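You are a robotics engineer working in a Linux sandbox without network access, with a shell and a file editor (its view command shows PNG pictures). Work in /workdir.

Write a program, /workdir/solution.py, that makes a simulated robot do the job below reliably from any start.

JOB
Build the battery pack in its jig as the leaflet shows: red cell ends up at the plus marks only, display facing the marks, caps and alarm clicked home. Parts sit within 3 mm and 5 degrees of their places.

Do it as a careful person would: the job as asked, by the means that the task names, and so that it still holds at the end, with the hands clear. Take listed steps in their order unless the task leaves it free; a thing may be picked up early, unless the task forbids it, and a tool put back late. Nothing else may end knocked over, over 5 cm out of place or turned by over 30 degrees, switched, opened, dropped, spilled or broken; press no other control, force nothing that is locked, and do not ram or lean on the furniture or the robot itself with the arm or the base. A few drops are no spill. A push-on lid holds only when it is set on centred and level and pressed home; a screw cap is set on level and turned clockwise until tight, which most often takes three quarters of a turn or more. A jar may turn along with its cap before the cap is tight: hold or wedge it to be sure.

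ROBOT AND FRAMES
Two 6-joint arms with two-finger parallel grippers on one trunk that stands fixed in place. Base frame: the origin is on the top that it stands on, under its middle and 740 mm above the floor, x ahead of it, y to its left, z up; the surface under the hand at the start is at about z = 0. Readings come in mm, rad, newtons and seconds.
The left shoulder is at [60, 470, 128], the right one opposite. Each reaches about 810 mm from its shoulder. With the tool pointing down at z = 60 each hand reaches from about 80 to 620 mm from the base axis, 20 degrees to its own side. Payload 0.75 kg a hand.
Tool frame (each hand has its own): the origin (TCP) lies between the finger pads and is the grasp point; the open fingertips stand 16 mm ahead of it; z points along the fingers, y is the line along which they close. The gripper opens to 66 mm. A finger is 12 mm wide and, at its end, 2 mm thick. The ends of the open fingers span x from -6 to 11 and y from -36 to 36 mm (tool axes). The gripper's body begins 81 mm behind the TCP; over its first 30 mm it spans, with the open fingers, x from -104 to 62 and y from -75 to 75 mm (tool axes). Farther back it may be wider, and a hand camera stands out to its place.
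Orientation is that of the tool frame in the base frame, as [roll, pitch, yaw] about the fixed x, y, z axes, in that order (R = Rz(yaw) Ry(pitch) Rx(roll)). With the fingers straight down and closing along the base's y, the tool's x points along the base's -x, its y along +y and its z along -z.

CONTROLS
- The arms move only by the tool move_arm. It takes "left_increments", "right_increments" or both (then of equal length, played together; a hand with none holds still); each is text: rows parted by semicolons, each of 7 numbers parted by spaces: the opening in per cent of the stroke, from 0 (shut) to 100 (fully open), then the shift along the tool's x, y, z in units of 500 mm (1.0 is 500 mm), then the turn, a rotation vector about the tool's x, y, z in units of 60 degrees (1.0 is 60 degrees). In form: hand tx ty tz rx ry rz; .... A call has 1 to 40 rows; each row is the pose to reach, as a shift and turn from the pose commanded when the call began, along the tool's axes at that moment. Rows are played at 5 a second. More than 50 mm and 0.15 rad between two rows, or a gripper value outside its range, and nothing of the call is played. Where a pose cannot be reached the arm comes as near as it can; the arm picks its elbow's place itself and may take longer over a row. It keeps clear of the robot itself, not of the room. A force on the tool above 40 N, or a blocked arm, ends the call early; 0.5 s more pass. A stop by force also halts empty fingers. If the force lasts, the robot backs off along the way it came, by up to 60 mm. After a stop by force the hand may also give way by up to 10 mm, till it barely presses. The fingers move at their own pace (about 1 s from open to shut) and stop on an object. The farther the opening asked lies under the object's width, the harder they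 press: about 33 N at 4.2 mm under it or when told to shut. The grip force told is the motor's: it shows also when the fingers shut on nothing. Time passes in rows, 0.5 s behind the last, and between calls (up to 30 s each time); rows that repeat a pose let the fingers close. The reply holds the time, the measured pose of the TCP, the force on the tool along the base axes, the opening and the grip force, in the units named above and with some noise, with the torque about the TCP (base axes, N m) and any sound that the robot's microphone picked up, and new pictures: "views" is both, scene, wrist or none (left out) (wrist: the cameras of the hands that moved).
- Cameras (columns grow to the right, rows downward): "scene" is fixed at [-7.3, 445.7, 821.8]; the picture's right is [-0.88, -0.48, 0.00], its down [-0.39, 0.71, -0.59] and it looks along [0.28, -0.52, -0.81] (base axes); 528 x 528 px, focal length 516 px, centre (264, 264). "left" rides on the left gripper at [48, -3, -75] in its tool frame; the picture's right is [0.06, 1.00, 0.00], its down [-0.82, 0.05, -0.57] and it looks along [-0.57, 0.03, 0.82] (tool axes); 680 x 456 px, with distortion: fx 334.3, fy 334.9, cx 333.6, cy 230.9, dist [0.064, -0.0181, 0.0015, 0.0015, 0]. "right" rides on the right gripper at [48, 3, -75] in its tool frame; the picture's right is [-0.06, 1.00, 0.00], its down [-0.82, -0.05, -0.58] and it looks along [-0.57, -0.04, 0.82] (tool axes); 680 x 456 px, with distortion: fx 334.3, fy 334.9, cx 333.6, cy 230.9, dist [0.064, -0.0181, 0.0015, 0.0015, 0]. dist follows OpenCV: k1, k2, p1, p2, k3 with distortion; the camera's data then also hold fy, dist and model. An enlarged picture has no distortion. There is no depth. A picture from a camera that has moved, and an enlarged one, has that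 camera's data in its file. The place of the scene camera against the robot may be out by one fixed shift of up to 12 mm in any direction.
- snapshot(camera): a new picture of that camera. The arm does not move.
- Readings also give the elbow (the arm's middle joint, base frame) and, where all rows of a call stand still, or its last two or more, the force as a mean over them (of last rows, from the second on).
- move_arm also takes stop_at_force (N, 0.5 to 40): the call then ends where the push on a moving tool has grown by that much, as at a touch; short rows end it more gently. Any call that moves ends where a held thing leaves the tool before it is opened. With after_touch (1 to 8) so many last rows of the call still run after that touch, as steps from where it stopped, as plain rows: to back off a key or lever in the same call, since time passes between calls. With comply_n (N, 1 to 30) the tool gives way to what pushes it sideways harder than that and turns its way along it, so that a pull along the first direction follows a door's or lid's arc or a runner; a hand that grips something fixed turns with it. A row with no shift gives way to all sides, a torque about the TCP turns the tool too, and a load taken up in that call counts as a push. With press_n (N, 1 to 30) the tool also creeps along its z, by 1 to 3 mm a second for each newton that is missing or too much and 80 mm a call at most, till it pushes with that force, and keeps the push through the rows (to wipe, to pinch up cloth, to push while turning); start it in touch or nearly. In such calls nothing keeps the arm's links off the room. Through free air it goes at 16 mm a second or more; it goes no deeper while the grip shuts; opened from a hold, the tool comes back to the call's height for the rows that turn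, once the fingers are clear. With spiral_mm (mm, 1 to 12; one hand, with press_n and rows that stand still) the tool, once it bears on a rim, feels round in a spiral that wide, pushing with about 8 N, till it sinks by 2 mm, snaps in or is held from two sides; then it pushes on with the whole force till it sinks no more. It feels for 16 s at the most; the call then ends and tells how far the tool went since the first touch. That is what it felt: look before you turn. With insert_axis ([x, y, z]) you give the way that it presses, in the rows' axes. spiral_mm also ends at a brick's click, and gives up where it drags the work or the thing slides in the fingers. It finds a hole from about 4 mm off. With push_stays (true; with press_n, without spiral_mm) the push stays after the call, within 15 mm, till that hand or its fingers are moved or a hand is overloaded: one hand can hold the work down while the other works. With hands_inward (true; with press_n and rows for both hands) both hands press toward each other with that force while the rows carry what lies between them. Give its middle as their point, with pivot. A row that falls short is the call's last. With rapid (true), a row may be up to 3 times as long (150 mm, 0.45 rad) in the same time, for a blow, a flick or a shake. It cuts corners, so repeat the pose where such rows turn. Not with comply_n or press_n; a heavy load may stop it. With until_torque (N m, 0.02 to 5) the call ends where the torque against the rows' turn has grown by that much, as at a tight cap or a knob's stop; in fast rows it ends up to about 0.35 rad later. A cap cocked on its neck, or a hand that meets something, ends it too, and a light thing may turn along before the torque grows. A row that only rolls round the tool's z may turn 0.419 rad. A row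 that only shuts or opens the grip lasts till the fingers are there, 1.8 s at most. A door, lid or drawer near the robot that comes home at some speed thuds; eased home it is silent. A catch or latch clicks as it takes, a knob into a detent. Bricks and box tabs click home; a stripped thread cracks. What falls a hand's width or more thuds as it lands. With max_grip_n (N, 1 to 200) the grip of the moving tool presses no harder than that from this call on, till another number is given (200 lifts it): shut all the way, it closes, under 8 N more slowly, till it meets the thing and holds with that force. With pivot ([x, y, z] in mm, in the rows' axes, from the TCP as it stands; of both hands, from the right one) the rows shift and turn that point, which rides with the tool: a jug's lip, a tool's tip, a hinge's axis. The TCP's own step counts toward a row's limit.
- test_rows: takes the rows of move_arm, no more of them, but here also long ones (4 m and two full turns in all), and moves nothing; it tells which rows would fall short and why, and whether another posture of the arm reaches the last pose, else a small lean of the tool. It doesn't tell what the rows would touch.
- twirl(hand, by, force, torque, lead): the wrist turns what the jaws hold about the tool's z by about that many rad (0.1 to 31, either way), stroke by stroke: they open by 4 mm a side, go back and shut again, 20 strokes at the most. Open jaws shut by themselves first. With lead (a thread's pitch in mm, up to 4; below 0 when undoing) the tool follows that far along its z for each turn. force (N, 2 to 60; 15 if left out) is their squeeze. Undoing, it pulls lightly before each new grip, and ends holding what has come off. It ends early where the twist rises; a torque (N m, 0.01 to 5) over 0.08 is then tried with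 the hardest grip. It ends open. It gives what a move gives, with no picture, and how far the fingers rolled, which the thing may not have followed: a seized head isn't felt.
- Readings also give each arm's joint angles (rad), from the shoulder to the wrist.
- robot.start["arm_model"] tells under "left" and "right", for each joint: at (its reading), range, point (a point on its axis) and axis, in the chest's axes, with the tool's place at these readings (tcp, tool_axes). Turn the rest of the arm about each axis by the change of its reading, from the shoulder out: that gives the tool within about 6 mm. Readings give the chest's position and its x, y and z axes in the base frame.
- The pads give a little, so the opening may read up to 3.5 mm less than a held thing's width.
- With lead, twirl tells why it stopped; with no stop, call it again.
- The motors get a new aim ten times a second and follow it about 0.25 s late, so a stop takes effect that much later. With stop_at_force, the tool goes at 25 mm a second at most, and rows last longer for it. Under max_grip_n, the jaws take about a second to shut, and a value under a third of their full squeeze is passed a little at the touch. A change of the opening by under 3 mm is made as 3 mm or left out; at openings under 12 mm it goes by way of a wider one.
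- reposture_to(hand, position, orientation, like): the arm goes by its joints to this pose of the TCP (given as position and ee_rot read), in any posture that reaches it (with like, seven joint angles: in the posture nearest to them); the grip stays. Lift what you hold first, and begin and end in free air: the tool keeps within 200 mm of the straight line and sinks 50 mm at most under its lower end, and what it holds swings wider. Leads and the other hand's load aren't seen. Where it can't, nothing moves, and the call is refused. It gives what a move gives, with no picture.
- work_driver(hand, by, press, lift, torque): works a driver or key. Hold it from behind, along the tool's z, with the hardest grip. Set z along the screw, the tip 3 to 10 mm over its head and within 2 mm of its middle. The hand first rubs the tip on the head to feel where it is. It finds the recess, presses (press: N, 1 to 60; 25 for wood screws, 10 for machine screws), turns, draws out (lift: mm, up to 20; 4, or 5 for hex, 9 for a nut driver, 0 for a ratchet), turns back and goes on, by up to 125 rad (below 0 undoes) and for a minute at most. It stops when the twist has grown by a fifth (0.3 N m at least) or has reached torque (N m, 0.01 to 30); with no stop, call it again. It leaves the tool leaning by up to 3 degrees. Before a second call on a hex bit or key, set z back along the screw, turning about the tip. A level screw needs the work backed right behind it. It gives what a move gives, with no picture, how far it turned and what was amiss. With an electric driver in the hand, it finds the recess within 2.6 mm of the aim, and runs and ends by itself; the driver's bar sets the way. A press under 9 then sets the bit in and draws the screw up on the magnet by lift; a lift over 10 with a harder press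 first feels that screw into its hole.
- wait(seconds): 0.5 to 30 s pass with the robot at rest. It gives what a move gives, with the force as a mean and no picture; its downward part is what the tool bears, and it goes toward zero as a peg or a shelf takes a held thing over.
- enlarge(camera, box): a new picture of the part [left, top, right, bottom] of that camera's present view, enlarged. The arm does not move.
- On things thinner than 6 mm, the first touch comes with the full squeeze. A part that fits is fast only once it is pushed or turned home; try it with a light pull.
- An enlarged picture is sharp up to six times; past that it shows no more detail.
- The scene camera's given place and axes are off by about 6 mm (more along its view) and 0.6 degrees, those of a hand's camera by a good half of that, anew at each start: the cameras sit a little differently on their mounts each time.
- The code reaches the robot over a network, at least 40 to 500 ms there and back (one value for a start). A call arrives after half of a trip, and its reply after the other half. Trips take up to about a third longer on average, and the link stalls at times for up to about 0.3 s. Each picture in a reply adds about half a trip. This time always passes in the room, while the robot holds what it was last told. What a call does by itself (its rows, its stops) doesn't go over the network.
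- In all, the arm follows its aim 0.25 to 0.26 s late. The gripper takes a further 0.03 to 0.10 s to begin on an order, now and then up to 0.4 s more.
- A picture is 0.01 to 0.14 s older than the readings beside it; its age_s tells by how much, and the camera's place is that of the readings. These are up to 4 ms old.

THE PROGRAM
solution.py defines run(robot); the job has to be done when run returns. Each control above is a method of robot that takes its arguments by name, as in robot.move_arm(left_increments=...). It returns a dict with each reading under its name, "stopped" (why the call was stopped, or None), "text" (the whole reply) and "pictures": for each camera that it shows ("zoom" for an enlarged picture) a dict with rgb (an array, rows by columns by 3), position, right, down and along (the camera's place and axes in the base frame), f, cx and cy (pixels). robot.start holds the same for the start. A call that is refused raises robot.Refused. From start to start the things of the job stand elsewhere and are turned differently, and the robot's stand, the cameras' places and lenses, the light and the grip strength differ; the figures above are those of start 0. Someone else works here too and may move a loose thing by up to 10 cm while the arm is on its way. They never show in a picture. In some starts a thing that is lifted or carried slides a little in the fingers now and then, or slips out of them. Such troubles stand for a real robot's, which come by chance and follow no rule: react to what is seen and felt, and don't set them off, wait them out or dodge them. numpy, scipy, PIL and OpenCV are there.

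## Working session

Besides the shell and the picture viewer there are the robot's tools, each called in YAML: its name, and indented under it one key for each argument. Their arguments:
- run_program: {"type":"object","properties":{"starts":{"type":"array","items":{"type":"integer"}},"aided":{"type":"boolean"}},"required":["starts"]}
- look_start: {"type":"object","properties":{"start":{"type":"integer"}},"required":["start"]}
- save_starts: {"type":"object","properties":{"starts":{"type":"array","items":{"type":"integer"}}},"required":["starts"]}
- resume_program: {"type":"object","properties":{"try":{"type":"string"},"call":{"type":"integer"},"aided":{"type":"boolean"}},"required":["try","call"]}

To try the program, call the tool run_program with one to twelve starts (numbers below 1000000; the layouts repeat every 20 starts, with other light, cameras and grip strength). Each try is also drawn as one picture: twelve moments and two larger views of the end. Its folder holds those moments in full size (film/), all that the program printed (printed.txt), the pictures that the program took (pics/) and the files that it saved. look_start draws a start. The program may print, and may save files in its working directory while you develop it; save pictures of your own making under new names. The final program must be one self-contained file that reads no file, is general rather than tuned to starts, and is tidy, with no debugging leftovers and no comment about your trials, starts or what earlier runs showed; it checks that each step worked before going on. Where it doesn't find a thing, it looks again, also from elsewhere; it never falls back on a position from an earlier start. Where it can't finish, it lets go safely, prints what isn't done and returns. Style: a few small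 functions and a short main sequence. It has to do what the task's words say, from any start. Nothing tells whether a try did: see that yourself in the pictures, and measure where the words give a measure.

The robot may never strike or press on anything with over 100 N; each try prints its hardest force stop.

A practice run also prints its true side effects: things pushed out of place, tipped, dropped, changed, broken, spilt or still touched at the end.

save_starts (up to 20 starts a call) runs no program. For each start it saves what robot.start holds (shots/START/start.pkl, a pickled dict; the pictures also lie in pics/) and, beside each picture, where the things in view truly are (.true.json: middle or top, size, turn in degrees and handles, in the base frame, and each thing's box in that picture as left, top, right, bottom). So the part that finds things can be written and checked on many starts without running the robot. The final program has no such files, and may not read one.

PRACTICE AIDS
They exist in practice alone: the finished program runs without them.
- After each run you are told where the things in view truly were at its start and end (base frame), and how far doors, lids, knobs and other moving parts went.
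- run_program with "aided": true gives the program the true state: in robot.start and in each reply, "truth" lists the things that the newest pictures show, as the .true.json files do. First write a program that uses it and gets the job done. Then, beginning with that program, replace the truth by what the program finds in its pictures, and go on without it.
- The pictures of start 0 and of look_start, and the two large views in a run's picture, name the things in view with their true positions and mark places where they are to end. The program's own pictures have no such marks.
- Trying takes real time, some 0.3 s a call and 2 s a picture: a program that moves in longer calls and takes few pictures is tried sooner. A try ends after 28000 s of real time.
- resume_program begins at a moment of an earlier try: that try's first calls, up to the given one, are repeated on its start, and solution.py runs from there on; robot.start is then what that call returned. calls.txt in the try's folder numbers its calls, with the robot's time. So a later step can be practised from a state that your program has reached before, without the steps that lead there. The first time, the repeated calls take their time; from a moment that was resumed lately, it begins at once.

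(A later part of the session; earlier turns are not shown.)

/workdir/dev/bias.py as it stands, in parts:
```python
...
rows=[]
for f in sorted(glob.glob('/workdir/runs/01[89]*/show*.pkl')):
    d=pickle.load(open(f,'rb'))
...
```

View /tmp/m.png

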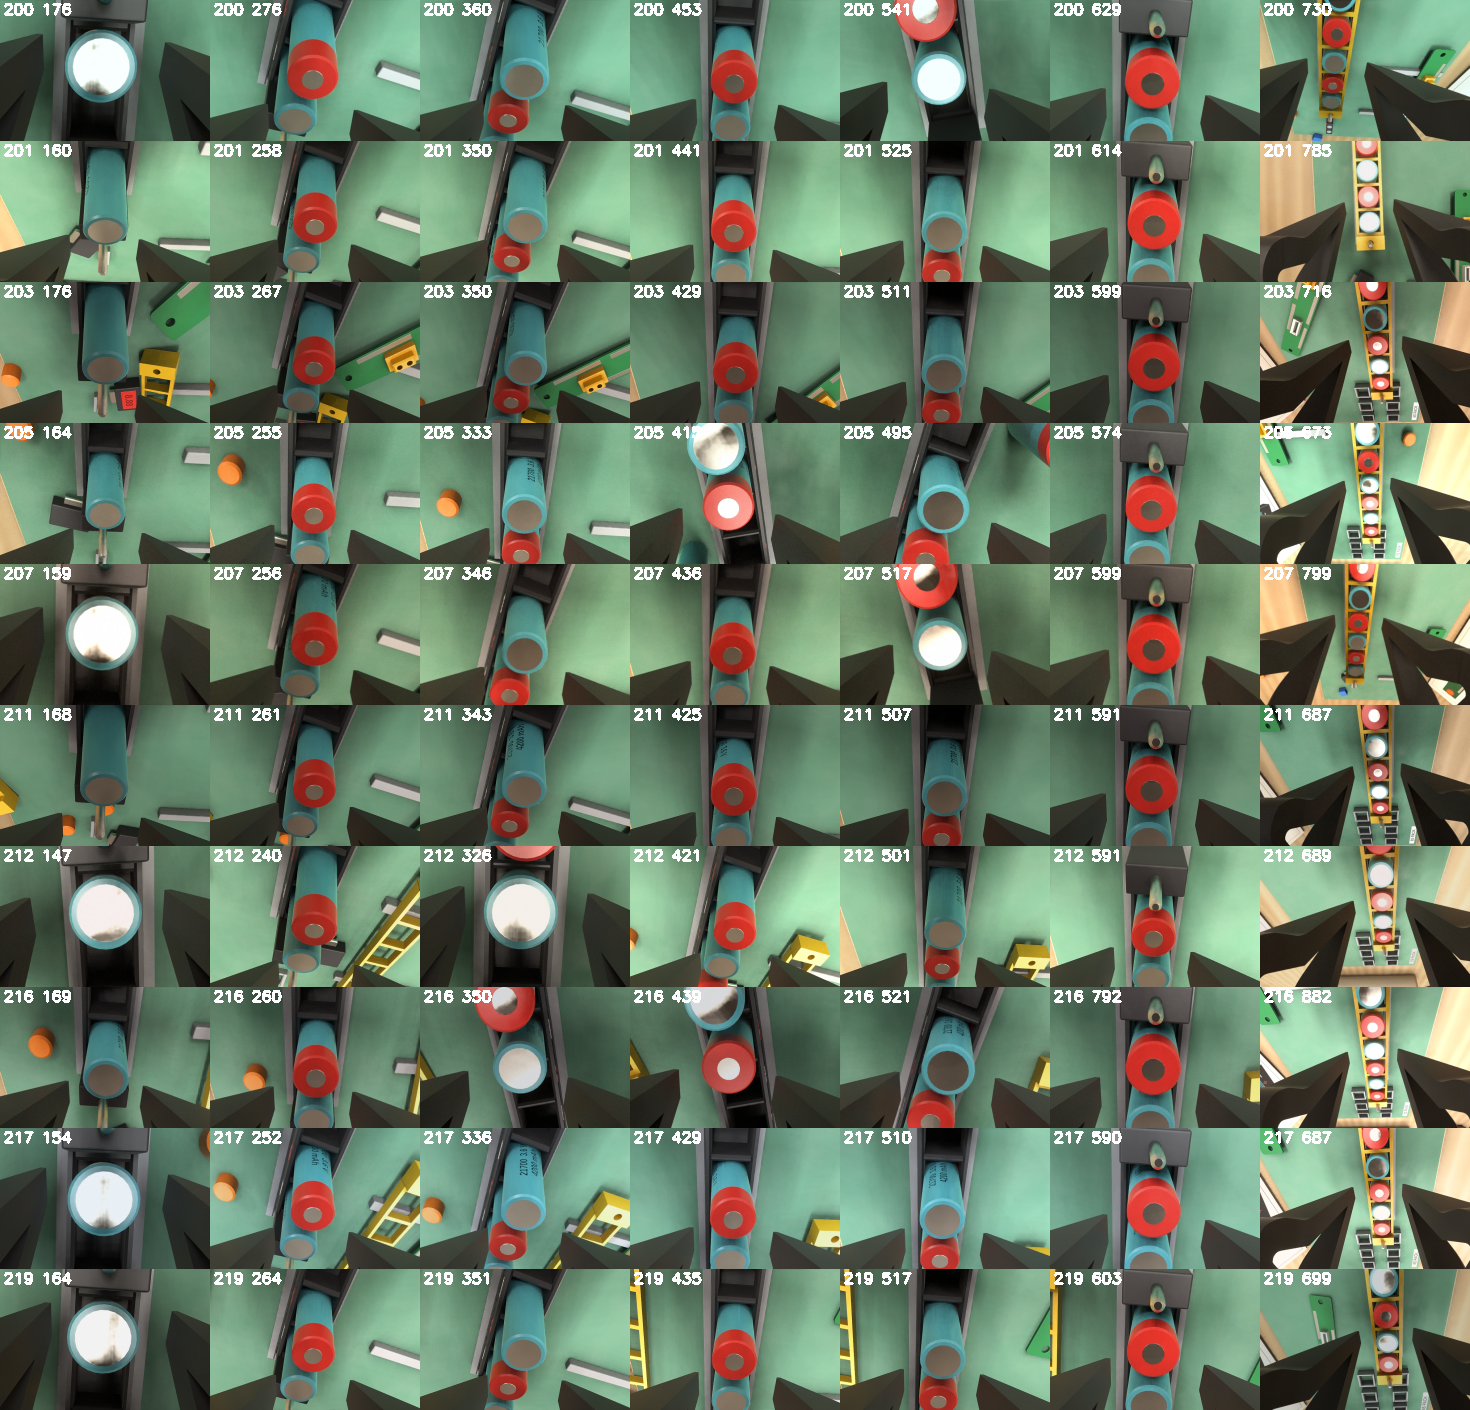

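```bash
cd /workdir; python - <<'EOF'
import glob, os, cv2, numpy as np
rows=[]
for n in (205,207,217,219):
    run=f'runs/019_start{n}'
    P=sorted(glob.glob(run+'/pics/*.png'),key=lambda f:int(os.path.basename(f).split('_')[0]))
    sc=[i for i,f in enumerate(P) if 'scene' in f and int(os.path.basename(f).split('_')[0])>30]
    i=sc[0]
    S=P[i-4:i+1]
    print(n,[os.path.basename(f) for f in P[i-8:i+1]])
    ims=[cv2.resize(cv2.imread(f),(360,260),interpolation=cv2.INTER_AREA) for f in S]
    for im,f in zip(ims,S): cv2.putText(im,str(n)+' '+os.path.basename(f),(3,14),0,0.5,(255,255,255),2)
    rows.append(np.hstack(ims))
cv2.imwrite('/tmp/m.png',np.vstack(rows))
EOF
```

```text
205 ['767_zoom.png', '769_right.png', '772_right.png', '773_zoom.png', '776_right.png', '777_zoom.png', '781_left.png', '793_zoom.png', '807_scene.png']
207 ['517_zoom.png', '521_left.png', '522_zoom.png', '549_left.png', '550_zoom.png', '599_zoom.png', '607_left.png', '620_zoom.png', '653_scene.png']
217 ['776_zoom.png', '778_right.png', '782_right.png', '783_zoom.png', '786_right.png', '787_zoom.png', '789_right.png', '801_zoom.png', '828_scene.png']
219 ['852_right.png', '853_zoom.png', '896_right.png', '897_zoom.png', '927_right.png', '928_zoom.png', '934_right.png', '935_zoom.png', '977_scene.png']
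```

View /tmp/m.png

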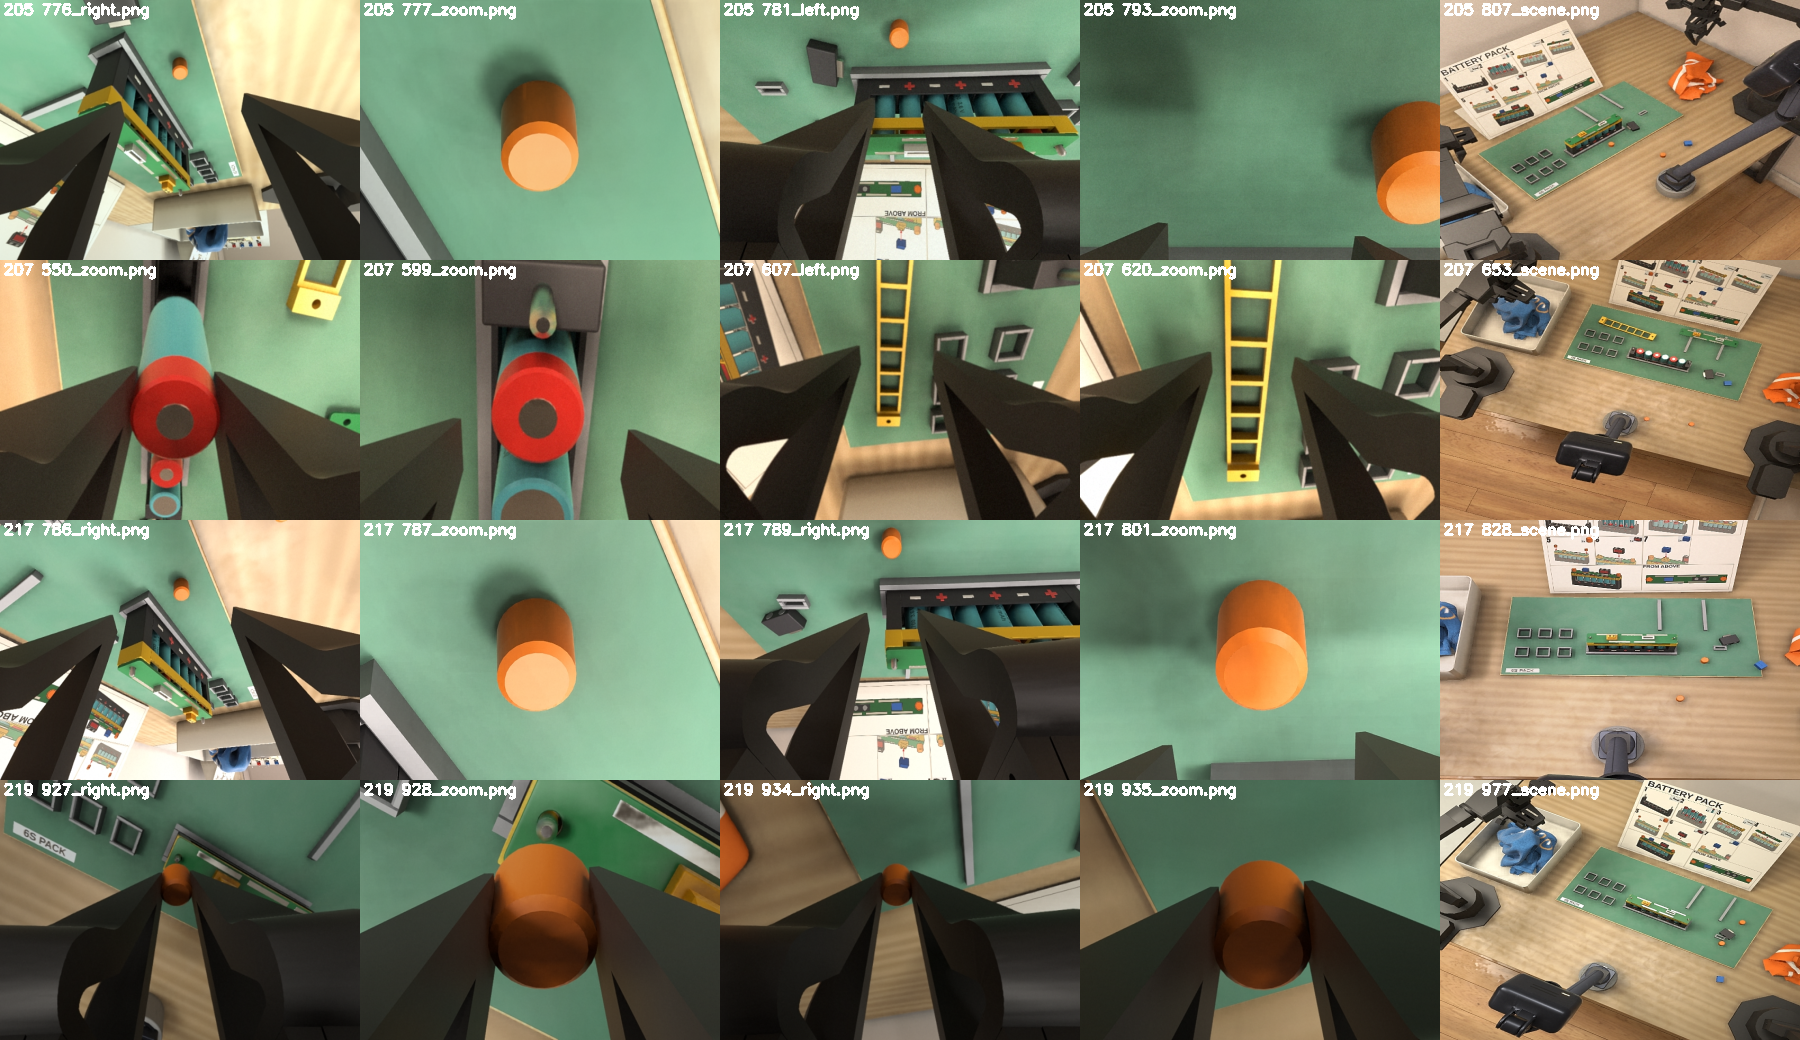

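run_program:
  starts: [222,224,226,228,229,230,233,234,235,238]

```text
start 222: the program ran to its end; ended at 2026 s after 1222 calls; force stops 0; side effects: none; picture: runs/020_start222/film.png
truly, at the start (base frame, mm): battery cell middle [208.0, 220.0, 44.0], turned 58.0 degrees; battery cell middle [265.0, 117.0, 44.0], turned -65.0 degrees; battery cell middle [386.0, 155.0, 44.0], turned 147.0 degrees; battery cell middle [265.0, 162.0, 44.0], turned -15.0 degrees; battery cell middle [376.0, 105.0, 44.0], turned -15.0 degrees; battery cell middle [325.0, 207.0, 44.0], turned 35.0 degrees; cell spacer middle [363.0, -137.0, 26.0], turned -90.0 degrees; contact board middle [177.0, -72.0, 12.0], turned 94.0 degrees; lock cap middle [280.0, -173.0, 16.0], turned 93.0 degrees; lock cap middle [182.0, -213.0, 8.0], turned -94.0 degrees; voltage alarm middle [314.0, -191.0, 16.0], turned 64.0 degrees; cell case middle [282.0, -25.0, 52.0], turned -90.0 degrees; green project board middle [327.0, -25.0, 12.0], turned -90.0 degrees; battery pack leaflet middle [588.0, -16.0, 133.0], turned -87.0 degrees; blue club t-shirt middle [342.0, 426.0, 39.0], its own corners (two of the hem, then the upper outer ends) [[346.0, 507.0, 6.0], [365.0, 431.0, 5.0], [243.0, 410.0, 5.0], [415.0, 487.0, 7.0]], the middle of its top edge [289.0, 334.0, 6.0], 17% lying open; shirt tub middle [332.0, 435.0, 43.0], turned -180.0 degrees
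truly, at the end (base frame, mm): battery cell middle [283.0, -62.0, 48.0], turned 84.0 degrees; battery cell middle [283.0, -87.0, 48.0], turned 169.0 degrees; battery cell middle [283.0, -12.0, 48.0], turned 148.0 degrees; battery cell middle [283.0, 13.0, 48.0], turned -9.0 degrees; battery cell middle [283.0, 38.0, 48.0], turned -51.0 degrees; battery cell middle [283.0, -37.0, 48.0], turned 51.0 degrees; cell spacer middle [283.0, -24.0, 75.0], turned -90.0 degrees; contact board middle [283.0, -24.0, 92.0], turned -90.0 degrees; lock cap middle [283.0, 59.0, 94.0], turned 60.0 degrees; lock cap middle [283.0, -108.0, 94.0], turned 168.0 degrees; socket cap middle [283.0, 16.0, 102.0], turned 90.0 degrees; voltage alarm middle [283.0, -56.0, 102.0], turned -90.0 degrees; blue club t-shirt middle [342.0, 426.0, 39.0], its own corners (two of the hem, then the upper outer ends) [[346.0, 507.0, 6.0], [365.0, 431.0, 5.0], [243.0, 410.0, 5.0], [415.0, 487.0, 7.0]], the middle of its top edge [289.0, 334.0, 6.0], 17% lying open; shirt tub middle [332.0, 435.0, 43.0], turned -180.0 degrees; landing pad middle [308.0, -463.0, 24.0], its own corners [[316.0, -469.0, 1.0], [233.0, -375.0, 10.0], [296.0, -412.0, 90.0], [411.0, -577.0, 1.0]], 19% lying open; cell case middle [283.0, -25.0, 52.0], turned -90.0 degrees
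The pack is built.

start 224: the program ran to its end; ended at 2070 s after 1465 calls; force stops 0; side effects: none; picture: runs/020_start224/film.png
truly, at the start (base frame, mm): battery cell middle [302.0, 286.0, 10.0], turned 0.0 degrees; battery cell middle [265.0, 117.0, 44.0], turned -65.0 degrees; battery cell middle [427.0, 152.0, 44.0], turned -140.0 degrees; battery cell middle [265.0, 162.0, 44.0], turned -15.0 degrees; battery cell middle [405.0, 67.0, 44.0], turned -178.0 degrees; battery cell middle [325.0, 207.0, 44.0], turned 35.0 degrees; cell spacer middle [136.0, -144.0, 8.0], turned -122.0 degrees; contact board middle [392.0, -61.0, 25.0], turned -63.0 degrees; lock cap middle [244.0, -82.0, 16.0], turned -3.0 degrees; lock cap middle [252.0, -151.0, 16.0], turned 99.0 degrees; socket cap middle [137.0, -298.0, 7.0], turned 70.0 degrees; voltage alarm middle [285.0, -215.0, 25.0], turned -90.0 degrees; cell case middle [282.0, -25.0, 52.0], turned -90.0 degrees; green project board middle [327.0, -25.0, 12.0], turned -90.0 degrees; battery pack leaflet middle [592.0, -34.0, 133.0], turned -95.0 degrees; blue club t-shirt middle [342.0, 428.0, 39.0], its own corners (two of the hem, then the upper outer ends) [[347.0, 509.0, 6.0], [364.0, 433.0, 5.0], [243.0, 412.0, 5.0], [415.0, 489.0, 7.0]], the middle of its top edge [289.0, 336.0, 6.0], 17% lying open
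truly, at the end (base frame, mm): battery cell middle [283.0, 38.0, 48.0], turned -167.0 degrees; battery cell middle [283.0, 13.0, 48.0], turned -112.0 degrees; battery cell middle [283.0, -62.0, 48.0], turned -89.0 degrees; battery cell middle [283.0, -36.0, 48.0], turned 48.0 degrees; battery cell middle [283.0, -11.0, 48.0], turned 147.0 degrees; battery cell middle [283.0, -87.0, 48.0], turned 101.0 degrees; cell spacer middle [283.0, -24.0, 75.0], turned -90.0 degrees; contact board middle [283.0, -24.0, 92.0], turned -90.0 degrees; lock cap middle [283.0, -108.0, 94.0], turned 103.0 degrees; lock cap middle [283.0, 59.0, 94.0], turned 154.0 degrees; socket cap middle [283.0, 16.0, 102.0], turned 90.0 degrees; voltage alarm middle [283.0, -56.0, 102.0], turned -90.0 degrees; blue club t-shirt middle [342.0, 428.0, 39.0], its own corners (two of the hem, then the upper outer ends) [[347.0, 509.0, 6.0], [364.0, 433.0, 5.0], [243.0, 412.0, 5.0], [415.0, 489.0, 7.0]], the middle of its top edge [289.0, 336.0, 6.0], 17% lying open; shirt tub middle [332.0, 438.0, 43.0], turned 180.0 degrees; landing pad middle [308.0, -463.0, 24.0], its own corners [[316.0, -469.0, 1.0], [233.0, -375.0, 10.0], [296.0, -412.0, 90.0], [411.0, -577.0, 1.0]], 19% lying open; cell case middle [283.0, -24.0, 52.0], turned -90.0 degrees
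Trying again: the cell is not where it was.
The pack is built.

start 226: the program ran to its end; ended at 3626 s after 2164 calls; force stops 0; side effects: none; picture: runs/020_start226/film.png
truly, at the start (base frame, mm): battery cell middle [296.0, 285.0, 10.0], turned 0.0 degrees; battery cell middle [265.0, 117.0, 44.0], turned -65.0 degrees; battery cell middle [387.0, 183.0, 44.0], turned -116.0 degrees; battery cell middle [265.0, 162.0, 44.0], turned -15.0 degrees; battery cell middle [382.0, 44.0, 44.0], turned 106.0 degrees; battery cell middle [325.0, 207.0, 44.0], turned 35.0 degrees; cell spacer middle [183.0, 36.0, 15.0], turned -67.0 degrees; contact board middle [423.0, -137.0, 27.0], turned -90.0 degrees; lock cap middle [142.0, -131.0, 7.0], turned 78.0 degrees; lock cap middle [81.0, -146.0, 7.0], turned -22.0 degrees; socket cap middle [92.0, -260.0, 7.0], turned -92.0 degrees; voltage alarm middle [276.0, -148.0, 16.0], turned -92.0 degrees; cell case middle [282.0, -25.0, 52.0], turned -90.0 degrees; green project board middle [327.0, -25.0, 12.0], turned -90.0 degrees; battery pack leaflet middle [579.0, -21.0, 133.0], turned -89.0 degrees; blue club t-shirt middle [342.0, 428.0, 39.0], its own corners (two of the hem, then the upper outer ends) [[347.0, 509.0, 6.0], [364.0, 433.0, 5.0], [243.0, 412.0, 5.0], [415.0, 488.0, 7.0]], the middle of its top edge [289.0, 336.0, 6.0], 17% lying open
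truly, at the end (base frame, mm): battery cell middle [286.0, 38.0, 49.0], turned 53.0 degrees; battery cell middle [286.0, -37.0, 49.0], turned -39.0 degrees; battery cell middle [286.0, -12.0, 49.0], turned -128.0 degrees; battery cell middle [286.0, 13.0, 49.0], turned -82.0 degrees; battery cell middle [286.0, -62.0, 49.0], turned 98.0 degrees; battery cell middle [286.0, -87.0, 49.0], turned -74.0 degrees; cell spacer middle [289.0, -25.0, 76.0], turned 90.0 degrees; contact board middle [291.0, -25.0, 93.0], turned -90.0 degrees; lock cap middle [291.0, -108.0, 95.0], turned 77.0 degrees; lock cap middle [291.0, 59.0, 95.0], turned -132.0 degrees; socket cap middle [174.0, 0.0, 10.0], turned -88.0 degrees; voltage alarm middle [293.0, -57.0, 103.0], turned -90.0 degrees; blue club t-shirt middle [342.0, 428.0, 39.0], its own corners (two of the hem, then the upper outer ends) [[347.0, 509.0, 6.0], [364.0, 433.0, 5.0], [243.0, 412.0, 5.0], [415.0, 488.0, 7.0]], the middle of its top edge [289.0, 336.0, 6.0], 17% lying open; shirt tub middle [332.0, 437.0, 43.0], turned 180.0 degrees; landing pad middle [308.0, -463.0, 24.0], its own corners [[316.0, -469.0, 1.0], [233.0, -375.0, 10.0], [296.0, -412.0, 90.0], [411.0, -577.0, 1.0]], 19% lying open; cell case middle [286.0, -25.0, 53.0], turned -90.0 degrees
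Trying again: the socket cap is not home.
Trying again: the socket cap is not where it was.
Trying again: the socket cap is not where it was.
Trying again: the socket cap is not where it was.
Trying again: the socket cap is not where it was.
Trying again: the socket cap is not where it was.
Not built in: socket cap.

start 228: the program ran to its end; ended at 1702 s after 1285 calls; force stops 0; side effects: none; picture: runs/020_start228/film.png
truly, at the start (base frame, mm): battery cell middle [143.0, 247.0, 10.0], turned -96.0 degrees; battery cell middle [265.0, 117.0, 44.0], turned -65.0 degrees; battery cell middle [325.0, 162.0, 44.0], turned -40.0 degrees; battery cell middle [265.0, 162.0, 44.0], turned -15.0 degrees; battery cell middle [358.0, 107.0, 44.0], turned 87.0 degrees; battery cell middle [325.0, 207.0, 44.0], turned 35.0 degrees; cell spacer middle [164.0, 58.0, 8.0], turned 102.0 degrees; contact board middle [423.0, -137.0, 27.0], turned -90.0 degrees; lock cap middle [140.0, -122.0, 7.0], turned -120.0 degrees; lock cap middle [217.0, -128.0, 16.0], turned -25.0 degrees; socket cap middle [175.0, -234.0, 7.0], turned -96.0 degrees; voltage alarm middle [267.0, -192.0, 16.0], turned 44.0 degrees; cell case middle [282.0, -25.0, 52.0], turned -90.0 degrees; green project board middle [327.0, -25.0, 12.0], turned -90.0 degrees; battery pack leaflet middle [593.0, -22.0, 133.0], turned -93.0 degrees; blue club t-shirt middle [342.0, 426.0, 39.0], its own corners (two of the hem, then the upper outer ends) [[346.0, 507.0, 6.0], [365.0, 431.0, 5.0], [243.0, 410.0, 5.0], [415.0, 487.0, 7.0]], the middle of its top edge [289.0, 334.0, 6.0], 17% lying open
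truly, at the end (base frame, mm): battery cell middle [282.0, 38.0, 48.0], turned -40.0 degrees; battery cell middle [283.0, 12.0, 48.0], turned -142.0 degrees; battery cell middle [283.0, -88.0, 48.0], turned -10.0 degrees; battery cell middle [283.0, -12.0, 48.0], turned 98.0 degrees; battery cell middle [283.0, -37.0, 48.0], turned 45.0 degrees; cell spacer middle [282.0, -25.0, 75.0], turned 90.0 degrees; contact board middle [283.0, -24.0, 92.0], turned -90.0 degrees; lock cap middle [283.0, -108.0, 94.0], turned -113.0 degrees; lock cap middle [282.0, 59.0, 94.0], turned 75.0 degrees; socket cap middle [283.0, 16.0, 102.0], turned 90.0 degrees; voltage alarm middle [283.0, -56.0, 102.0], turned -90.0 degrees; blue club t-shirt middle [342.0, 426.0, 39.0], its own corners (two of the hem, then the upper outer ends) [[346.0, 507.0, 6.0], [365.0, 431.0, 5.0], [243.0, 410.0, 5.0], [415.0, 487.0, 7.0]], the middle of its top edge [289.0, 334.0, 6.0], 17% lying open; shirt tub middle [332.0, 435.0, 43.0], turned -180.0 degrees; landing pad middle [308.0, -463.0, 24.0], its own corners [[316.0, -469.0, 1.0], [233.0, -375.0, 10.0], [296.0, -412.0, 90.0], [411.0, -577.0, 1.0]], 19% lying open; cell case middle [282.0, -25.0, 52.0], turned -90.0 degrees; green project board middle [327.0, -25.0, 12.0], turned -90.0 degrees
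The pack is built.

start 229: the program ran to its end; ended at 1930 s after 1447 calls; force stops 0; side effects: none; picture: runs/020_start229/film.png
truly, at the start (base frame, mm): battery cell middle [134.0, 56.0, 35.0], turned 102.0 degrees; battery cell middle [265.0, 117.0, 44.0], turned -65.0 degrees; battery cell middle [325.0, 162.0, 44.0], turned -40.0 degrees; battery cell middle [265.0, 162.0, 44.0], turned -15.0 degrees; battery cell middle [360.0, 105.0, 44.0], turned 121.0 degrees; battery cell middle [325.0, 207.0, 44.0], turned 35.0 degrees; cell spacer middle [132.0, -145.0, 8.0], turned 57.0 degrees; contact board middle [385.0, -23.0, 23.0], turned -80.0 degrees; lock cap middle [252.0, -182.0, 16.0], turned -73.0 degrees; lock cap middle [257.0, -229.0, 16.0], turned -147.0 degrees; socket cap middle [33.0, -264.0, 7.0], turned 13.0 degrees; voltage alarm middle [316.0, -247.0, 16.0], turned -73.0 degrees; cell case middle [282.0, -25.0, 52.0], turned -90.0 degrees; green project board middle [327.0, -25.0, 12.0], turned -90.0 degrees; battery pack leaflet middle [571.0, -29.0, 133.0], turned -91.0 degrees; blue club t-shirt middle [342.0, 426.0, 39.0], its own corners (two of the hem, then the upper outer ends) [[346.0, 507.0, 6.0], [365.0, 431.0, 5.0], [243.0, 410.0, 5.0], [415.0, 487.0, 7.0]], the middle of its top edge [289.0, 334.0, 6.0], 17% lying open
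truly, at the end (base frame, mm): battery cell middle [283.0, -62.0, 48.0], turned -85.0 degrees; battery cell middle [283.0, -37.0, 48.0], turned -47.0 degrees; battery cell middle [283.0, -12.0, 48.0], turned 39.0 degrees; battery cell middle [283.0, 13.0, 48.0], turned 124.0 degrees; battery cell middle [283.0, 38.0, 48.0], turned 73.0 degrees; battery cell middle [283.0, -87.0, 48.0], turned 76.0 degrees; cell spacer middle [283.0, -24.0, 75.0], turned 90.0 degrees; contact board middle [283.0, -24.0, 92.0], turned -90.0 degrees; lock cap middle [283.0, 59.0, 94.0], turned -91.0 degrees; lock cap middle [283.0, -108.0, 94.0], turned -106.0 degrees; socket cap middle [283.0, 16.0, 102.0], turned 90.0 degrees; voltage alarm middle [283.0, -56.0, 102.0], turned -90.0 degrees; blue club t-shirt middle [342.0, 426.0, 39.0], its own corners (two of the hem, then the upper outer ends) [[346.0, 507.0, 6.0], [365.0, 431.0, 5.0], [243.0, 410.0, 5.0], [415.0, 487.0, 7.0]], the middle of its top edge [289.0, 334.0, 6.0], 17% lying open; shirt tub middle [332.0, 435.0, 43.0], turned -180.0 degrees; landing pad middle [308.0, -463.0, 24.0], its own corners [[316.0, -469.0, 1.0], [233.0, -375.0, 10.0], [296.0, -412.0, 90.0], [411.0, -577.0, 1.0]], 19% lying open; cell case middle [283.0, -24.0, 52.0], turned -90.0 degrees
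The pack is built.

start 230: the program ran to its end; ended at 1668 s after 1308 calls; force stops 0; side effects: none; picture: runs/020_start230/film.png
truly, at the start (base frame, mm): battery cell middle [206.0, 217.0, 44.0], turned 25.0 degrees; battery cell middle [265.0, 117.0, 44.0], turned -65.0 degrees; battery cell middle [325.0, 162.0, 44.0], turned -40.0 degrees; battery cell middle [265.0, 162.0, 44.0], turned -15.0 degrees; battery cell middle [325.0, 117.0, 44.0], turned 10.0 degrees; battery cell middle [325.0, 207.0, 44.0], turned 35.0 degrees; cell spacer middle [398.0, 130.0, 17.0], turned 97.0 degrees; contact board middle [347.0, -71.0, 26.0], turned -103.0 degrees; lock cap middle [171.0, -58.0, 7.0], turned 138.0 degrees; lock cap middle [210.0, -140.0, 16.0], turned -85.0 degrees; socket cap middle [145.0, -177.0, 7.0], turned 38.0 degrees; voltage alarm middle [246.0, -123.0, 16.0], turned -73.0 degrees; cell case middle [282.0, -25.0, 52.0], turned -90.0 degrees; blue club t-shirt middle [342.0, 426.0, 39.0], its own corners (two of the hem, then the upper outer ends) [[346.0, 507.0, 6.0], [365.0, 431.0, 5.0], [243.0, 410.0, 5.0], [415.0, 487.0, 7.0]], the middle of its top edge [289.0, 334.0, 6.0], 17% lying open; shirt tub middle [332.0, 435.0, 43.0], turned -180.0 degrees; green project board middle [327.0, -25.0, 12.0], turned -90.0 degrees
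truly, at the end (base frame, mm): battery cell middle [283.0, -62.0, 48.0], turned 87.0 degrees; battery cell middle [283.0, 13.0, 48.0], turned 60.0 degrees; battery cell middle [283.0, 38.0, 48.0], turned 29.0 degrees; battery cell middle [283.0, -87.0, 48.0], turned -6.0 degrees; battery cell middle [283.0, -13.0, 48.0], turned 14.0 degrees; battery cell middle [283.0, -37.0, 48.0], turned 99.0 degrees; cell spacer middle [283.0, -25.0, 75.0], turned -90.0 degrees; contact board middle [283.0, -24.0, 92.0], turned -90.0 degrees; lock cap middle [283.0, -108.0, 94.0], turned -12.0 degrees; lock cap middle [282.0, 59.0, 94.0], turned 4.0 degrees; socket cap middle [283.0, 16.0, 102.0], turned 90.0 degrees; voltage alarm middle [283.0, -56.0, 102.0], turned -90.0 degrees; blue club t-shirt middle [342.0, 426.0, 39.0], its own corners (two of the hem, then the upper outer ends) [[346.0, 507.0, 6.0], [365.0, 431.0, 5.0], [243.0, 410.0, 5.0], [415.0, 487.0, 7.0]], the middle of its top edge [289.0, 334.0, 6.0], 17% lying open; landing pad middle [308.0, -463.0, 24.0], its own corners [[316.0, -469.0, 1.0], [233.0, -375.0, 10.0], [296.0, -412.0, 90.0], [411.0, -577.0, 1.0]], 19% lying open; cell case middle [282.0, -25.0, 52.0], turned -90.0 degrees
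The pack is built.

start 233: the program ran to its end; ended at 1904 s after 1369 calls; force stops 0; side effects: none; picture: runs/020_start233/film.png
truly, at the start (base frame, mm): battery cell middle [143.0, 281.0, 35.0], turned -43.0 degrees; battery cell middle [265.0, 117.0, 44.0], turned -65.0 degrees; battery cell middle [325.0, 162.0, 44.0], turned -40.0 degrees; battery cell middle [265.0, 162.0, 44.0], turned -15.0 degrees; battery cell middle [325.0, 117.0, 44.0], turned 10.0 degrees; battery cell middle [325.0, 207.0, 44.0], turned 35.0 degrees; cell spacer middle [374.0, -195.0, 26.0], turned -92.0 degrees; contact board middle [423.0, -137.0, 27.0], turned -90.0 degrees; lock cap middle [105.0, -25.0, 7.0], turned -85.0 degrees; lock cap middle [187.0, -189.0, 8.0], turned 83.0 degrees; socket cap middle [205.0, -274.0, 16.0], turned -173.0 degrees; voltage alarm middle [256.0, -210.0, 16.0], turned 90.0 degrees; cell case middle [282.0, -25.0, 52.0], turned -90.0 degrees; green project board middle [327.0, -25.0, 12.0], turned -90.0 degrees; blue club t-shirt middle [342.0, 426.0, 39.0], its own corners (two of the hem, then the upper outer ends) [[346.0, 507.0, 6.0], [365.0, 431.0, 5.0], [243.0, 410.0, 5.0], [415.0, 487.0, 7.0]], the middle of its top edge [289.0, 334.0, 6.0], 17% lying open; battery pack leaflet middle [594.0, -21.0, 133.0], turned -89.0 degrees
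truly, at the end (base frame, mm): battery cell middle [283.0, 38.0, 48.0], turned 168.0 degrees; battery cell middle [283.0, -37.0, 48.0], turned -54.0 degrees; battery cell middle [283.0, -12.0, 48.0], turned -6.0 degrees; battery cell middle [283.0, -87.0, 48.0], turned 35.0 degrees; battery cell middle [282.0, -62.0, 48.0], turned 38.0 degrees; battery cell middle [283.0, 13.0, 48.0], turned -29.0 degrees; cell spacer middle [282.0, -24.0, 75.0], turned 90.0 degrees; contact board middle [282.0, -25.0, 92.0], turned -90.0 degrees; lock cap middle [283.0, -108.0, 94.0], turned 157.0 degrees; lock cap middle [282.0, 59.0, 94.0], turned -152.0 degrees; socket cap middle [282.0, 15.0, 102.0], turned 90.0 degrees; voltage alarm middle [282.0, -57.0, 102.0], turned -90.0 degrees; blue club t-shirt middle [342.0, 426.0, 39.0], its own corners (two of the hem, then the upper outer ends) [[346.0, 507.0, 6.0], [365.0, 431.0, 5.0], [243.0, 410.0, 5.0], [415.0, 487.0, 7.0]], the middle of its top edge [289.0, 334.0, 6.0], 17% lying open; shirt tub middle [332.0, 435.0, 43.0], turned -180.0 degrees; landing pad middle [308.0, -463.0, 24.0], its own corners [[316.0, -469.0, 1.0], [233.0, -375.0, 10.0], [296.0, -412.0, 90.0], [411.0, -577.0, 1.0]], 19% lying open; cell case middle [282.0, -25.0, 52.0], turned -90.0 degrees
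Trying again: the right arm was stopped (stopped in row 1 (right hand): the held thing left the tool; the commanded pose is now the measured one).
The pack is built.

start 234: the program ran to its end; ended at 2438 s after 1664 calls; force stops 1, the hardest at 40 N; side effects: none; picture: runs/020_start234/film.png
truly, at the start (base frame, mm): battery cell middle [162.0, 154.0, 35.0], turned 178.0 degrees; battery cell middle [265.0, 117.0, 44.0], turned -65.0 degrees; battery cell middle [325.0, 162.0, 44.0], turned -40.0 degrees; battery cell middle [265.0, 162.0, 44.0], turned -15.0 degrees; battery cell middle [350.0, 108.0, 44.0], turned 55.0 degrees; battery cell middle [325.0, 207.0, 44.0], turned 35.0 degrees; cell spacer middle [186.0, -30.0, 15.0], turned 107.0 degrees; contact board middle [423.0, -137.0, 27.0], turned -90.0 degrees; lock cap middle [100.0, -67.0, 7.0], turned 23.0 degrees; lock cap middle [13.0, -104.0, 7.0], turned -117.0 degrees; socket cap middle [192.0, -257.0, 12.0], turned -180.0 degrees; voltage alarm middle [285.0, -215.0, 25.0], turned -90.0 degrees; cell case middle [282.0, -25.0, 52.0], turned -90.0 degrees; green project board middle [327.0, -25.0, 12.0], turned -90.0 degrees; battery pack leaflet middle [587.0, -3.0, 133.0], turned -90.0 degrees; blue club t-shirt middle [342.0, 426.0, 39.0], its own corners (two of the hem, then the upper outer ends) [[346.0, 507.0, 6.0], [365.0, 431.0, 5.0], [243.0, 410.0, 5.0], [415.0, 487.0, 7.0]], the middle of its top edge [289.0, 334.0, 6.0], 17% lying open
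truly, at the end (base frame, mm): battery cell middle [280.0, -58.0, 51.0], turned 123.0 degrees; battery cell middle [280.0, -83.0, 50.0], turned 168.0 degrees; battery cell middle [280.0, 42.0, 58.0], turned 56.0 degrees; battery cell middle [280.0, -33.0, 53.0], turned -66.0 degrees; battery cell middle [280.0, -8.0, 54.0], turned 145.0 degrees; battery cell middle [281.0, 17.0, 56.0], turned 28.0 degrees; cell spacer middle [282.0, -10.0, 97.0], turned 92.0 degrees; contact board middle [420.0, -138.0, 27.0], turned -90.0 degrees; lock cap middle [100.0, -67.0, 7.0], turned 23.0 degrees; lock cap middle [13.0, -104.0, 7.0], turned -117.0 degrees; socket cap middle [187.0, -256.0, 11.0], turned 180.0 degrees; voltage alarm middle [282.0, -215.0, 25.0], turned -90.0 degrees; blue club t-shirt middle [342.0, 426.0, 39.0], its own corners (two of the hem, then the upper outer ends) [[346.0, 507.0, 6.0], [365.0, 431.0, 5.0], [243.0, 410.0, 5.0], [415.0, 487.0, 7.0]], the middle of its top edge [289.0, 334.0, 6.0], 17% lying open; shirt tub middle [332.0, 435.0, 43.0], turned -180.0 degrees; landing pad middle [308.0, -463.0, 24.0], its own corners [[316.0, -469.0, 1.0], [233.0, -375.0, 10.0], [296.0, -412.0, 90.0], [411.0, -577.0, 1.0]], 19% lying open; cell case middle [280.0, -20.0, 57.0], turned -91.0 degrees
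Trying again: the right arm was stopped (stopped in row 2 (right hand): the force on the tool passed its limit at 40 N (the readings are from after the stop); the commanded pose is now the measured one).
Trying again: the spacer is not home.
Trying again: the fingers cannot get at the spacer.
Trying again: the spacer is not where it was.
Trying again: the spacer does not go in.
Trying again: the spacer has slipped.
Not built in: spacer, contact board, lock cap, lock cap, alarm, socket cap.

start 235: the program ran to its end; ended at 1641 s after 1276 calls; force stops 0; side effects: none; picture: runs/020_start235/film.png
truly, at the start (base frame, mm): battery cell middle [206.0, 236.0, 44.0], turned 81.0 degrees; battery cell middle [265.0, 117.0, 44.0], turned -65.0 degrees; battery cell middle [383.0, 181.0, 44.0], turned 63.0 degrees; battery cell middle [265.0, 162.0, 44.0], turned -15.0 degrees; battery cell middle [374.0, 125.0, 44.0], turned 103.0 degrees; battery cell middle [325.0, 207.0, 44.0], turned 35.0 degrees; cell spacer middle [142.0, 69.0, 13.0], turned -54.0 degrees; contact board middle [423.0, -137.0, 27.0], turned -90.0 degrees; lock cap middle [216.0, -124.0, 16.0], turned 83.0 degrees; lock cap middle [91.0, -174.0, 7.0], turned 16.0 degrees; socket cap middle [139.0, -206.0, 7.0], turned -58.0 degrees; voltage alarm middle [307.0, -217.0, 17.0], turned 68.0 degrees; blue club t-shirt middle [342.0, 426.0, 39.0], its own corners (two of the hem, then the upper outer ends) [[347.0, 507.0, 6.0], [365.0, 431.0, 5.0], [244.0, 410.0, 5.0], [415.0, 487.0, 7.0]], the middle of its top edge [289.0, 334.0, 6.0], 17% lying open; cell case middle [282.0, -25.0, 52.0], turned -90.0 degrees; shirt tub middle [332.0, 435.0, 43.0], turned 180.0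 degrees; green project board middle [327.0, -25.0, 12.0], turned -90.0 degrees
truly, at the end (base frame, mm): battery cell middle [283.0, -62.0, 48.0], turned 119.0 degrees; battery cell middle [283.0, -12.0, 48.0], turned -95.0 degrees; battery cell middle [283.0, 13.0, 48.0], turned 14.0 degrees; battery cell middle [283.0, 38.0, 48.0], turned 145.0 degrees; battery cell middle [283.0, -87.0, 48.0], turned 94.0 degrees; cell spacer middle [283.0, -24.0, 75.0], turned -90.0 degrees; contact board middle [283.0, -24.0, 92.0], turned -90.0 degrees; lock cap middle [283.0, -108.0, 94.0], turned 163.0 degrees; lock cap middle [283.0, 59.0, 94.0], turned 101.0 degrees; socket cap middle [283.0, 16.0, 102.0], turned 90.0 degrees; voltage alarm middle [283.0, -56.0, 102.0], turned -90.0 degrees; blue club t-shirt middle [342.0, 426.0, 39.0], its own corners (two of the hem, then the upper outer ends) [[347.0, 507.0, 6.0], [365.0, 431.0, 5.0], [244.0, 410.0, 5.0], [415.0, 487.0, 7.0]], the middle of its top edge [289.0, 334.0, 6.0], 17% lying open; landing pad middle [307.0, -463.0, 24.0], its own corners [[316.0, -469.0, 1.0], [233.0, -375.0, 10.0], [296.0, -412.0, 90.0], [411.0, -577.0, 1.0]], 19% lying open; shirt tub middle [332.0, 435.0, 43.0], turned 180.0 degrees; cell case middle [283.0, -24.0, 52.0], turned -90.0 degrees; green project board middle [327.0, -25.0, 12.0], turned -90.0 degrees
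The pack is built.

start 238: the program ran to its end; ended at 2075 s after 1557 calls; force stops 0; side effects: none; picture: runs/020_start238/film.png
truly, at the start (base frame, mm): battery cell middle [210.0, 227.0, 44.0], turned -99.0 degrees; battery cell middle [265.0, 117.0, 44.0], turned -65.0 degrees; battery cell middle [388.0, 148.0, 44.0], turned 87.0 degrees; battery cell middle [265.0, 162.0, 44.0], turned -15.0 degrees; battery cell middle [360.0, 105.0, 44.0], turned -160.0 degrees; battery cell middle [325.0, 207.0, 44.0], turned 35.0 degrees; cell spacer middle [363.0, -137.0, 26.0], turned -90.0 degrees; contact board middle [423.0, -137.0, 27.0], turned -90.0 degrees; lock cap middle [162.0, -147.0, 7.0], turned -151.0 degrees; lock cap middle [186.0, -245.0, 8.0], turned 86.0 degrees; socket cap middle [140.0, -231.0, 7.0], turned -141.0 degrees; voltage alarm middle [309.0, -153.0, 16.0], turned -59.0 degrees; cell case middle [282.0, -25.0, 52.0], turned -90.0 degrees; green project board middle [327.0, -25.0, 12.0], turned -90.0 degrees; battery pack leaflet middle [589.0, -54.0, 133.0], turned -90.0 degrees; blue club t-shirt middle [342.0, 426.0, 39.0], its own corners (two of the hem, then the upper outer ends) [[347.0, 507.0, 6.0], [365.0, 431.0, 5.0], [244.0, 410.0, 5.0], [415.0, 487.0, 7.0]], the middle of its top edge [289.0, 334.0, 6.0], 17% lying open
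truly, at the end (base frame, mm): battery cell middle [282.0, -62.0, 48.0], turned -66.0 degrees; battery cell middle [282.0, -37.0, 48.0], turned -42.0 degrees; battery cell middle [282.0, 38.0, 48.0], turned 29.0 degrees; battery cell middle [282.0, -87.0, 48.0], turned 11.0 degrees; battery cell middle [282.0, -12.0, 48.0], turned -97.0 degrees; battery cell middle [282.0, 13.0, 48.0], turned 155.0 degrees; cell spacer middle [282.0, -24.0, 75.0], turned -90.0 degrees; contact board middle [282.0, -24.0, 92.0], turned -90.0 degrees; lock cap middle [282.0, 59.0, 94.0], turned -23.0 degrees; lock cap middle [282.0, -108.0, 94.0], turned -48.0 degrees; socket cap middle [282.0, 16.0, 102.0], turned 90.0 degrees; voltage alarm middle [282.0, -56.0, 102.0], turned -90.0 degrees; blue club t-shirt middle [342.0, 426.0, 39.0], its own corners (two of the hem, then the upper outer ends) [[347.0, 507.0, 6.0], [365.0, 431.0, 5.0], [244.0, 410.0, 5.0], [415.0, 487.0, 7.0]], the middle of its top edge [289.0, 334.0, 6.0], 17% lying open; shirt tub middle [332.0, 435.0, 43.0], turned 180.0 degrees; landing pad middle [307.0, -463.0, 24.0], its own corners [[316.0, -469.0, 1.0], [233.0, -375.0, 10.0], [296.0, -412.0, 90.0], [411.0, -577.0, 1.0]], 19% lying open; cell case middle [282.0, -25.0, 52.0], turned -90.0 degrees
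Trying again: the socket cap does not go in.
The pack is built.
```

```bash
cd /workdir; cat > dev/seq.py <<'EOF'
"""python dev/seq.py run lo hi [cols width] -> /tmp/m.png: the pictures between two call numbers."""
import glob, os, cv2, numpy as np, sys
run,lo,hi=sys.argv[1],int(sys.argv[2]),int(sys.argv[3]); cols,w=(int(sys.argv[4]),int(sys.argv[5])) if len(sys.argv)>4 else (4,440)
num=lambda f:int(os.path.basename(f).split('_')[0])
S=[f for f in sorted(glob.glob(glob.glob('/workdir/runs/'+run)[0]+'/pics/*.png'),key=num) if lo<=num(f)<=hi]
ims=[cv2.resize(cv2.imread(f),(w,w*456//680),interpolation=cv2.INTER_AREA) for f in S]
for im,f in zip(ims,S): cv2.putText(im,os.path.basename(f),(3,14),0,0.5,(255,255,255),2)
while len(ims)%cols: ims.append(0*ims[0])
cv2.imwrite('/tmp/m.png',np.vstack([np.hstack(ims[i:i+cols]) for i in range(0,len(ims),cols)]))
EOF
for n in 226 234 238; do echo == $n; ls runs/020_start$n/pics | grep png | sed 's/.png//' | sort -n | awk -F_ '$1>550' | tr '\n' ' '; echo; done; python dev/seq.py 020_start234 590 800
```

```text
== 226
570_left 571_zoom 616_left 619_left 621_left 633_zoom 660_left 661_zoom 702_left 707_left 712_left 713_zoom 743_left 744_zoom 795_zoom 804_right 816_zoom 844_right 845_zoom 877_right 878_zoom 922_zoom 928_right 938_zoom 969_right 970_zoom 971_zoom 1012_zoom 1014_right 1017_right 1018_zoom 1021_right 1022_zoom 1024_right 1027_right 1028_zoom 1031_right 1032_zoom 1035_right 1049_zoom 1073_right 1074_zoom 1108_right 1111_right 1112_zoom 1115_right 1116_zoom 1121_right 1134_zoom 1158_right 1159_zoom 1199_right 1202_right 1203_zoom 1205_right 1206_zoom 1209_right 1223_zoom 1248_right 1249_zoom 1297_right 1300_right 1301_zoom 1303_right 1304_zoom 1307_right 1321_zoom 1347_right 1348_zoom 1395_right 1398_right 1399_zoom 1402_right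 1403_zoom 1405_right 1417_zoom 1443_right 1444_zoom 1445_zoom 1486_right 1490_right 1491_zoom 1493_right 1494_zoom 1498_right 1511_zoom 1536_right 1537_zoom 1538_zoom 1572_right 1573_zoom 1574_zoom 1605_right 1606_zoom 1607_zoom 1652_right 1680_scene 1682_left 1684_left 1686_left 1688_left 1690_left 1692_left 1695_left 1700_left 1706_right 1709_right 1712_right 1714_right 1716_right 1718_right 1720_right 1724_right 1728_right 1731_right 1732_zoom 1735_right 1736_zoom 1741_left 1754_zoom 1767_scene 1769_left 1771_left 1773_left 1775_left 1777_left 1779_left 1782_left 1787_left 1793_right 1795_right 1798_right 1801_right 1804_right 1806_right 1809_right 1811_right 1815_right 1818_right 1819_zoom 1821_right 1822_zoom 1832_left 1845_zoom 1860_left 1876_zoom 1891_scene 1893_left 1896_left 1898_left 1900_left 1902_left 1904_left 1907_left 1912_left 1919_right 1922_right 1925_right 1927_right 1930_right 1932_right 1934_right 1936_right 1942_right 1945_right 1946_zoom 1948_right 1949_zoom 1963_left 1978_zoom 1995_right 2010_zoom 2024_scene 2026_left 2028_left 2031_left 2033_left 2035_left 2037_left 2040_left 2044_left 2051_right 2054_right 2056_right 2059_right 2061_right 2063_right 2066_right 2071_right 2074_right 2077_right 2078_zoom 2082_right 2083_zoom 2088_right 2101_zoom 2115_scene 2117_left 2119_left 2122_left 2125_left 2127_left 2129_left 2132_left 2137_left 2143_right 2145_right 2148_right 2151_right 2153_right 2155_right 2157_right 2161_right 2164_right 2167_right 2168_zoom 2170_right 2171_zoom 2181_left 2194_zoom 2209_left 2225_zoom 
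== 234
553_left 554_zoom 601_zoom 612_right 624_zoom 652_right 653_zoom 696_right 697_zoom 745_scene 747_left 749_left 762_left 764_left 766_left 768_left 770_left 775_left 782_right 785_right 790_right 793_right 795_right 797_right 800_right 805_right 809_right 812_right 814_right 826_zoom 858_right 859_zoom 884_right 885_zoom 908_right 909_zoom 948_right 949_zoom 975_right 976_zoom 1012_zoom 1014_scene 1016_left 1019_left 1021_left 1023_left 1026_left 1028_left 1030_left 1035_left 1042_right 1044_right 1047_right 1050_right 1052_right 1054_right 1056_right 1060_right 1063_right 1067_right 1069_right 1079_zoom 1090_right 1101_zoom 1112_right 1121_zoom 1136_scene 1138_left 1141_left 1144_left 1146_left 1148_left 1150_left 1152_left 1157_left 1163_right 1165_right 1169_right 1172_right 1175_right 1177_right 1180_right 1184_right 1187_right 1190_right 1192_right 1205_zoom 1219_scene 1221_left 1224_left 1227_left 1230_left 1232_left 1234_left 1237_left 1239_left 1243_right 1245_right 1248_right 1251_right 1254_right 1256_right 1259_right 1261_right 1266_right 1269_right 1271_right 1272_zoom 1276_right 1277_zoom 1304_right 1305_zoom 1346_right 1347_zoom 1370_right 1371_zoom 1396_right 1397_zoom 1429_right 1430_zoom 1454_right 1455_zoom 1482_right 1483_zoom 1517_right 1519_zoom 1551_right 1552_zoom 1577_scene 1579_left 1581_left 1584_left 1586_left 1588_left 1590_left 1593_left 1598_left 1604_right 1606_right 1609_right 1612_right 1615_right 1617_right 1619_right 1621_right 1627_right 1630_right 1636_left 1642_zoom 1652_left 1658_zoom 1667_left 1674_zoom 1701_left 1702_zoom 1705_left 1706_zoom 
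== 238
558_left 559_zoom 610_zoom 621_right 633_zoom 661_right 662_zoom 692_right 693_zoom 724_right 725_zoom 769_zoom 775_right 785_zoom 814_right 815_zoom 816_zoom 855_zoom 857_right 860_right 861_zoom 864_right 865_zoom 868_right 883_zoom 910_right 911_zoom 947_right 950_right 951_zoom 955_right 956_zoom 961_right 975_zoom 1000_right 1001_zoom 1038_right 1041_right 1042_zoom 1045_right 1046_zoom 1049_right 1065_zoom 1091_right 1092_zoom 1093_zoom 1137_right 1139_right 1140_zoom 1142_right 1143_zoom 1149_right 1163_zoom 1191_right 1192_zoom 1193_zoom 1219_right 1220_zoom 1221_zoom 1248_right 1249_zoom 1250_zoom 1279_right 1280_zoom 1281_zoom 1305_right 1306_zoom 1307_zoom 1335_right 1337_zoom 1338_zoom 1363_right 1364_zoom 1365_zoom 1395_right 1396_zoom 1397_zoom 1425_right 1426_zoom 1473_scene 1475_left 1477_left 1479_left 1481_left 1484_left 1486_left 1489_left 1493_left 1499_right 1502_right 1504_right 1507_right 1511_right 1513_right 1516_right 1521_right 1524_right 1527_right 1528_zoom 1530_right 1531_zoom 1539_right 1553_zoom 1580_right 1581_zoom 1582_zoom 
```

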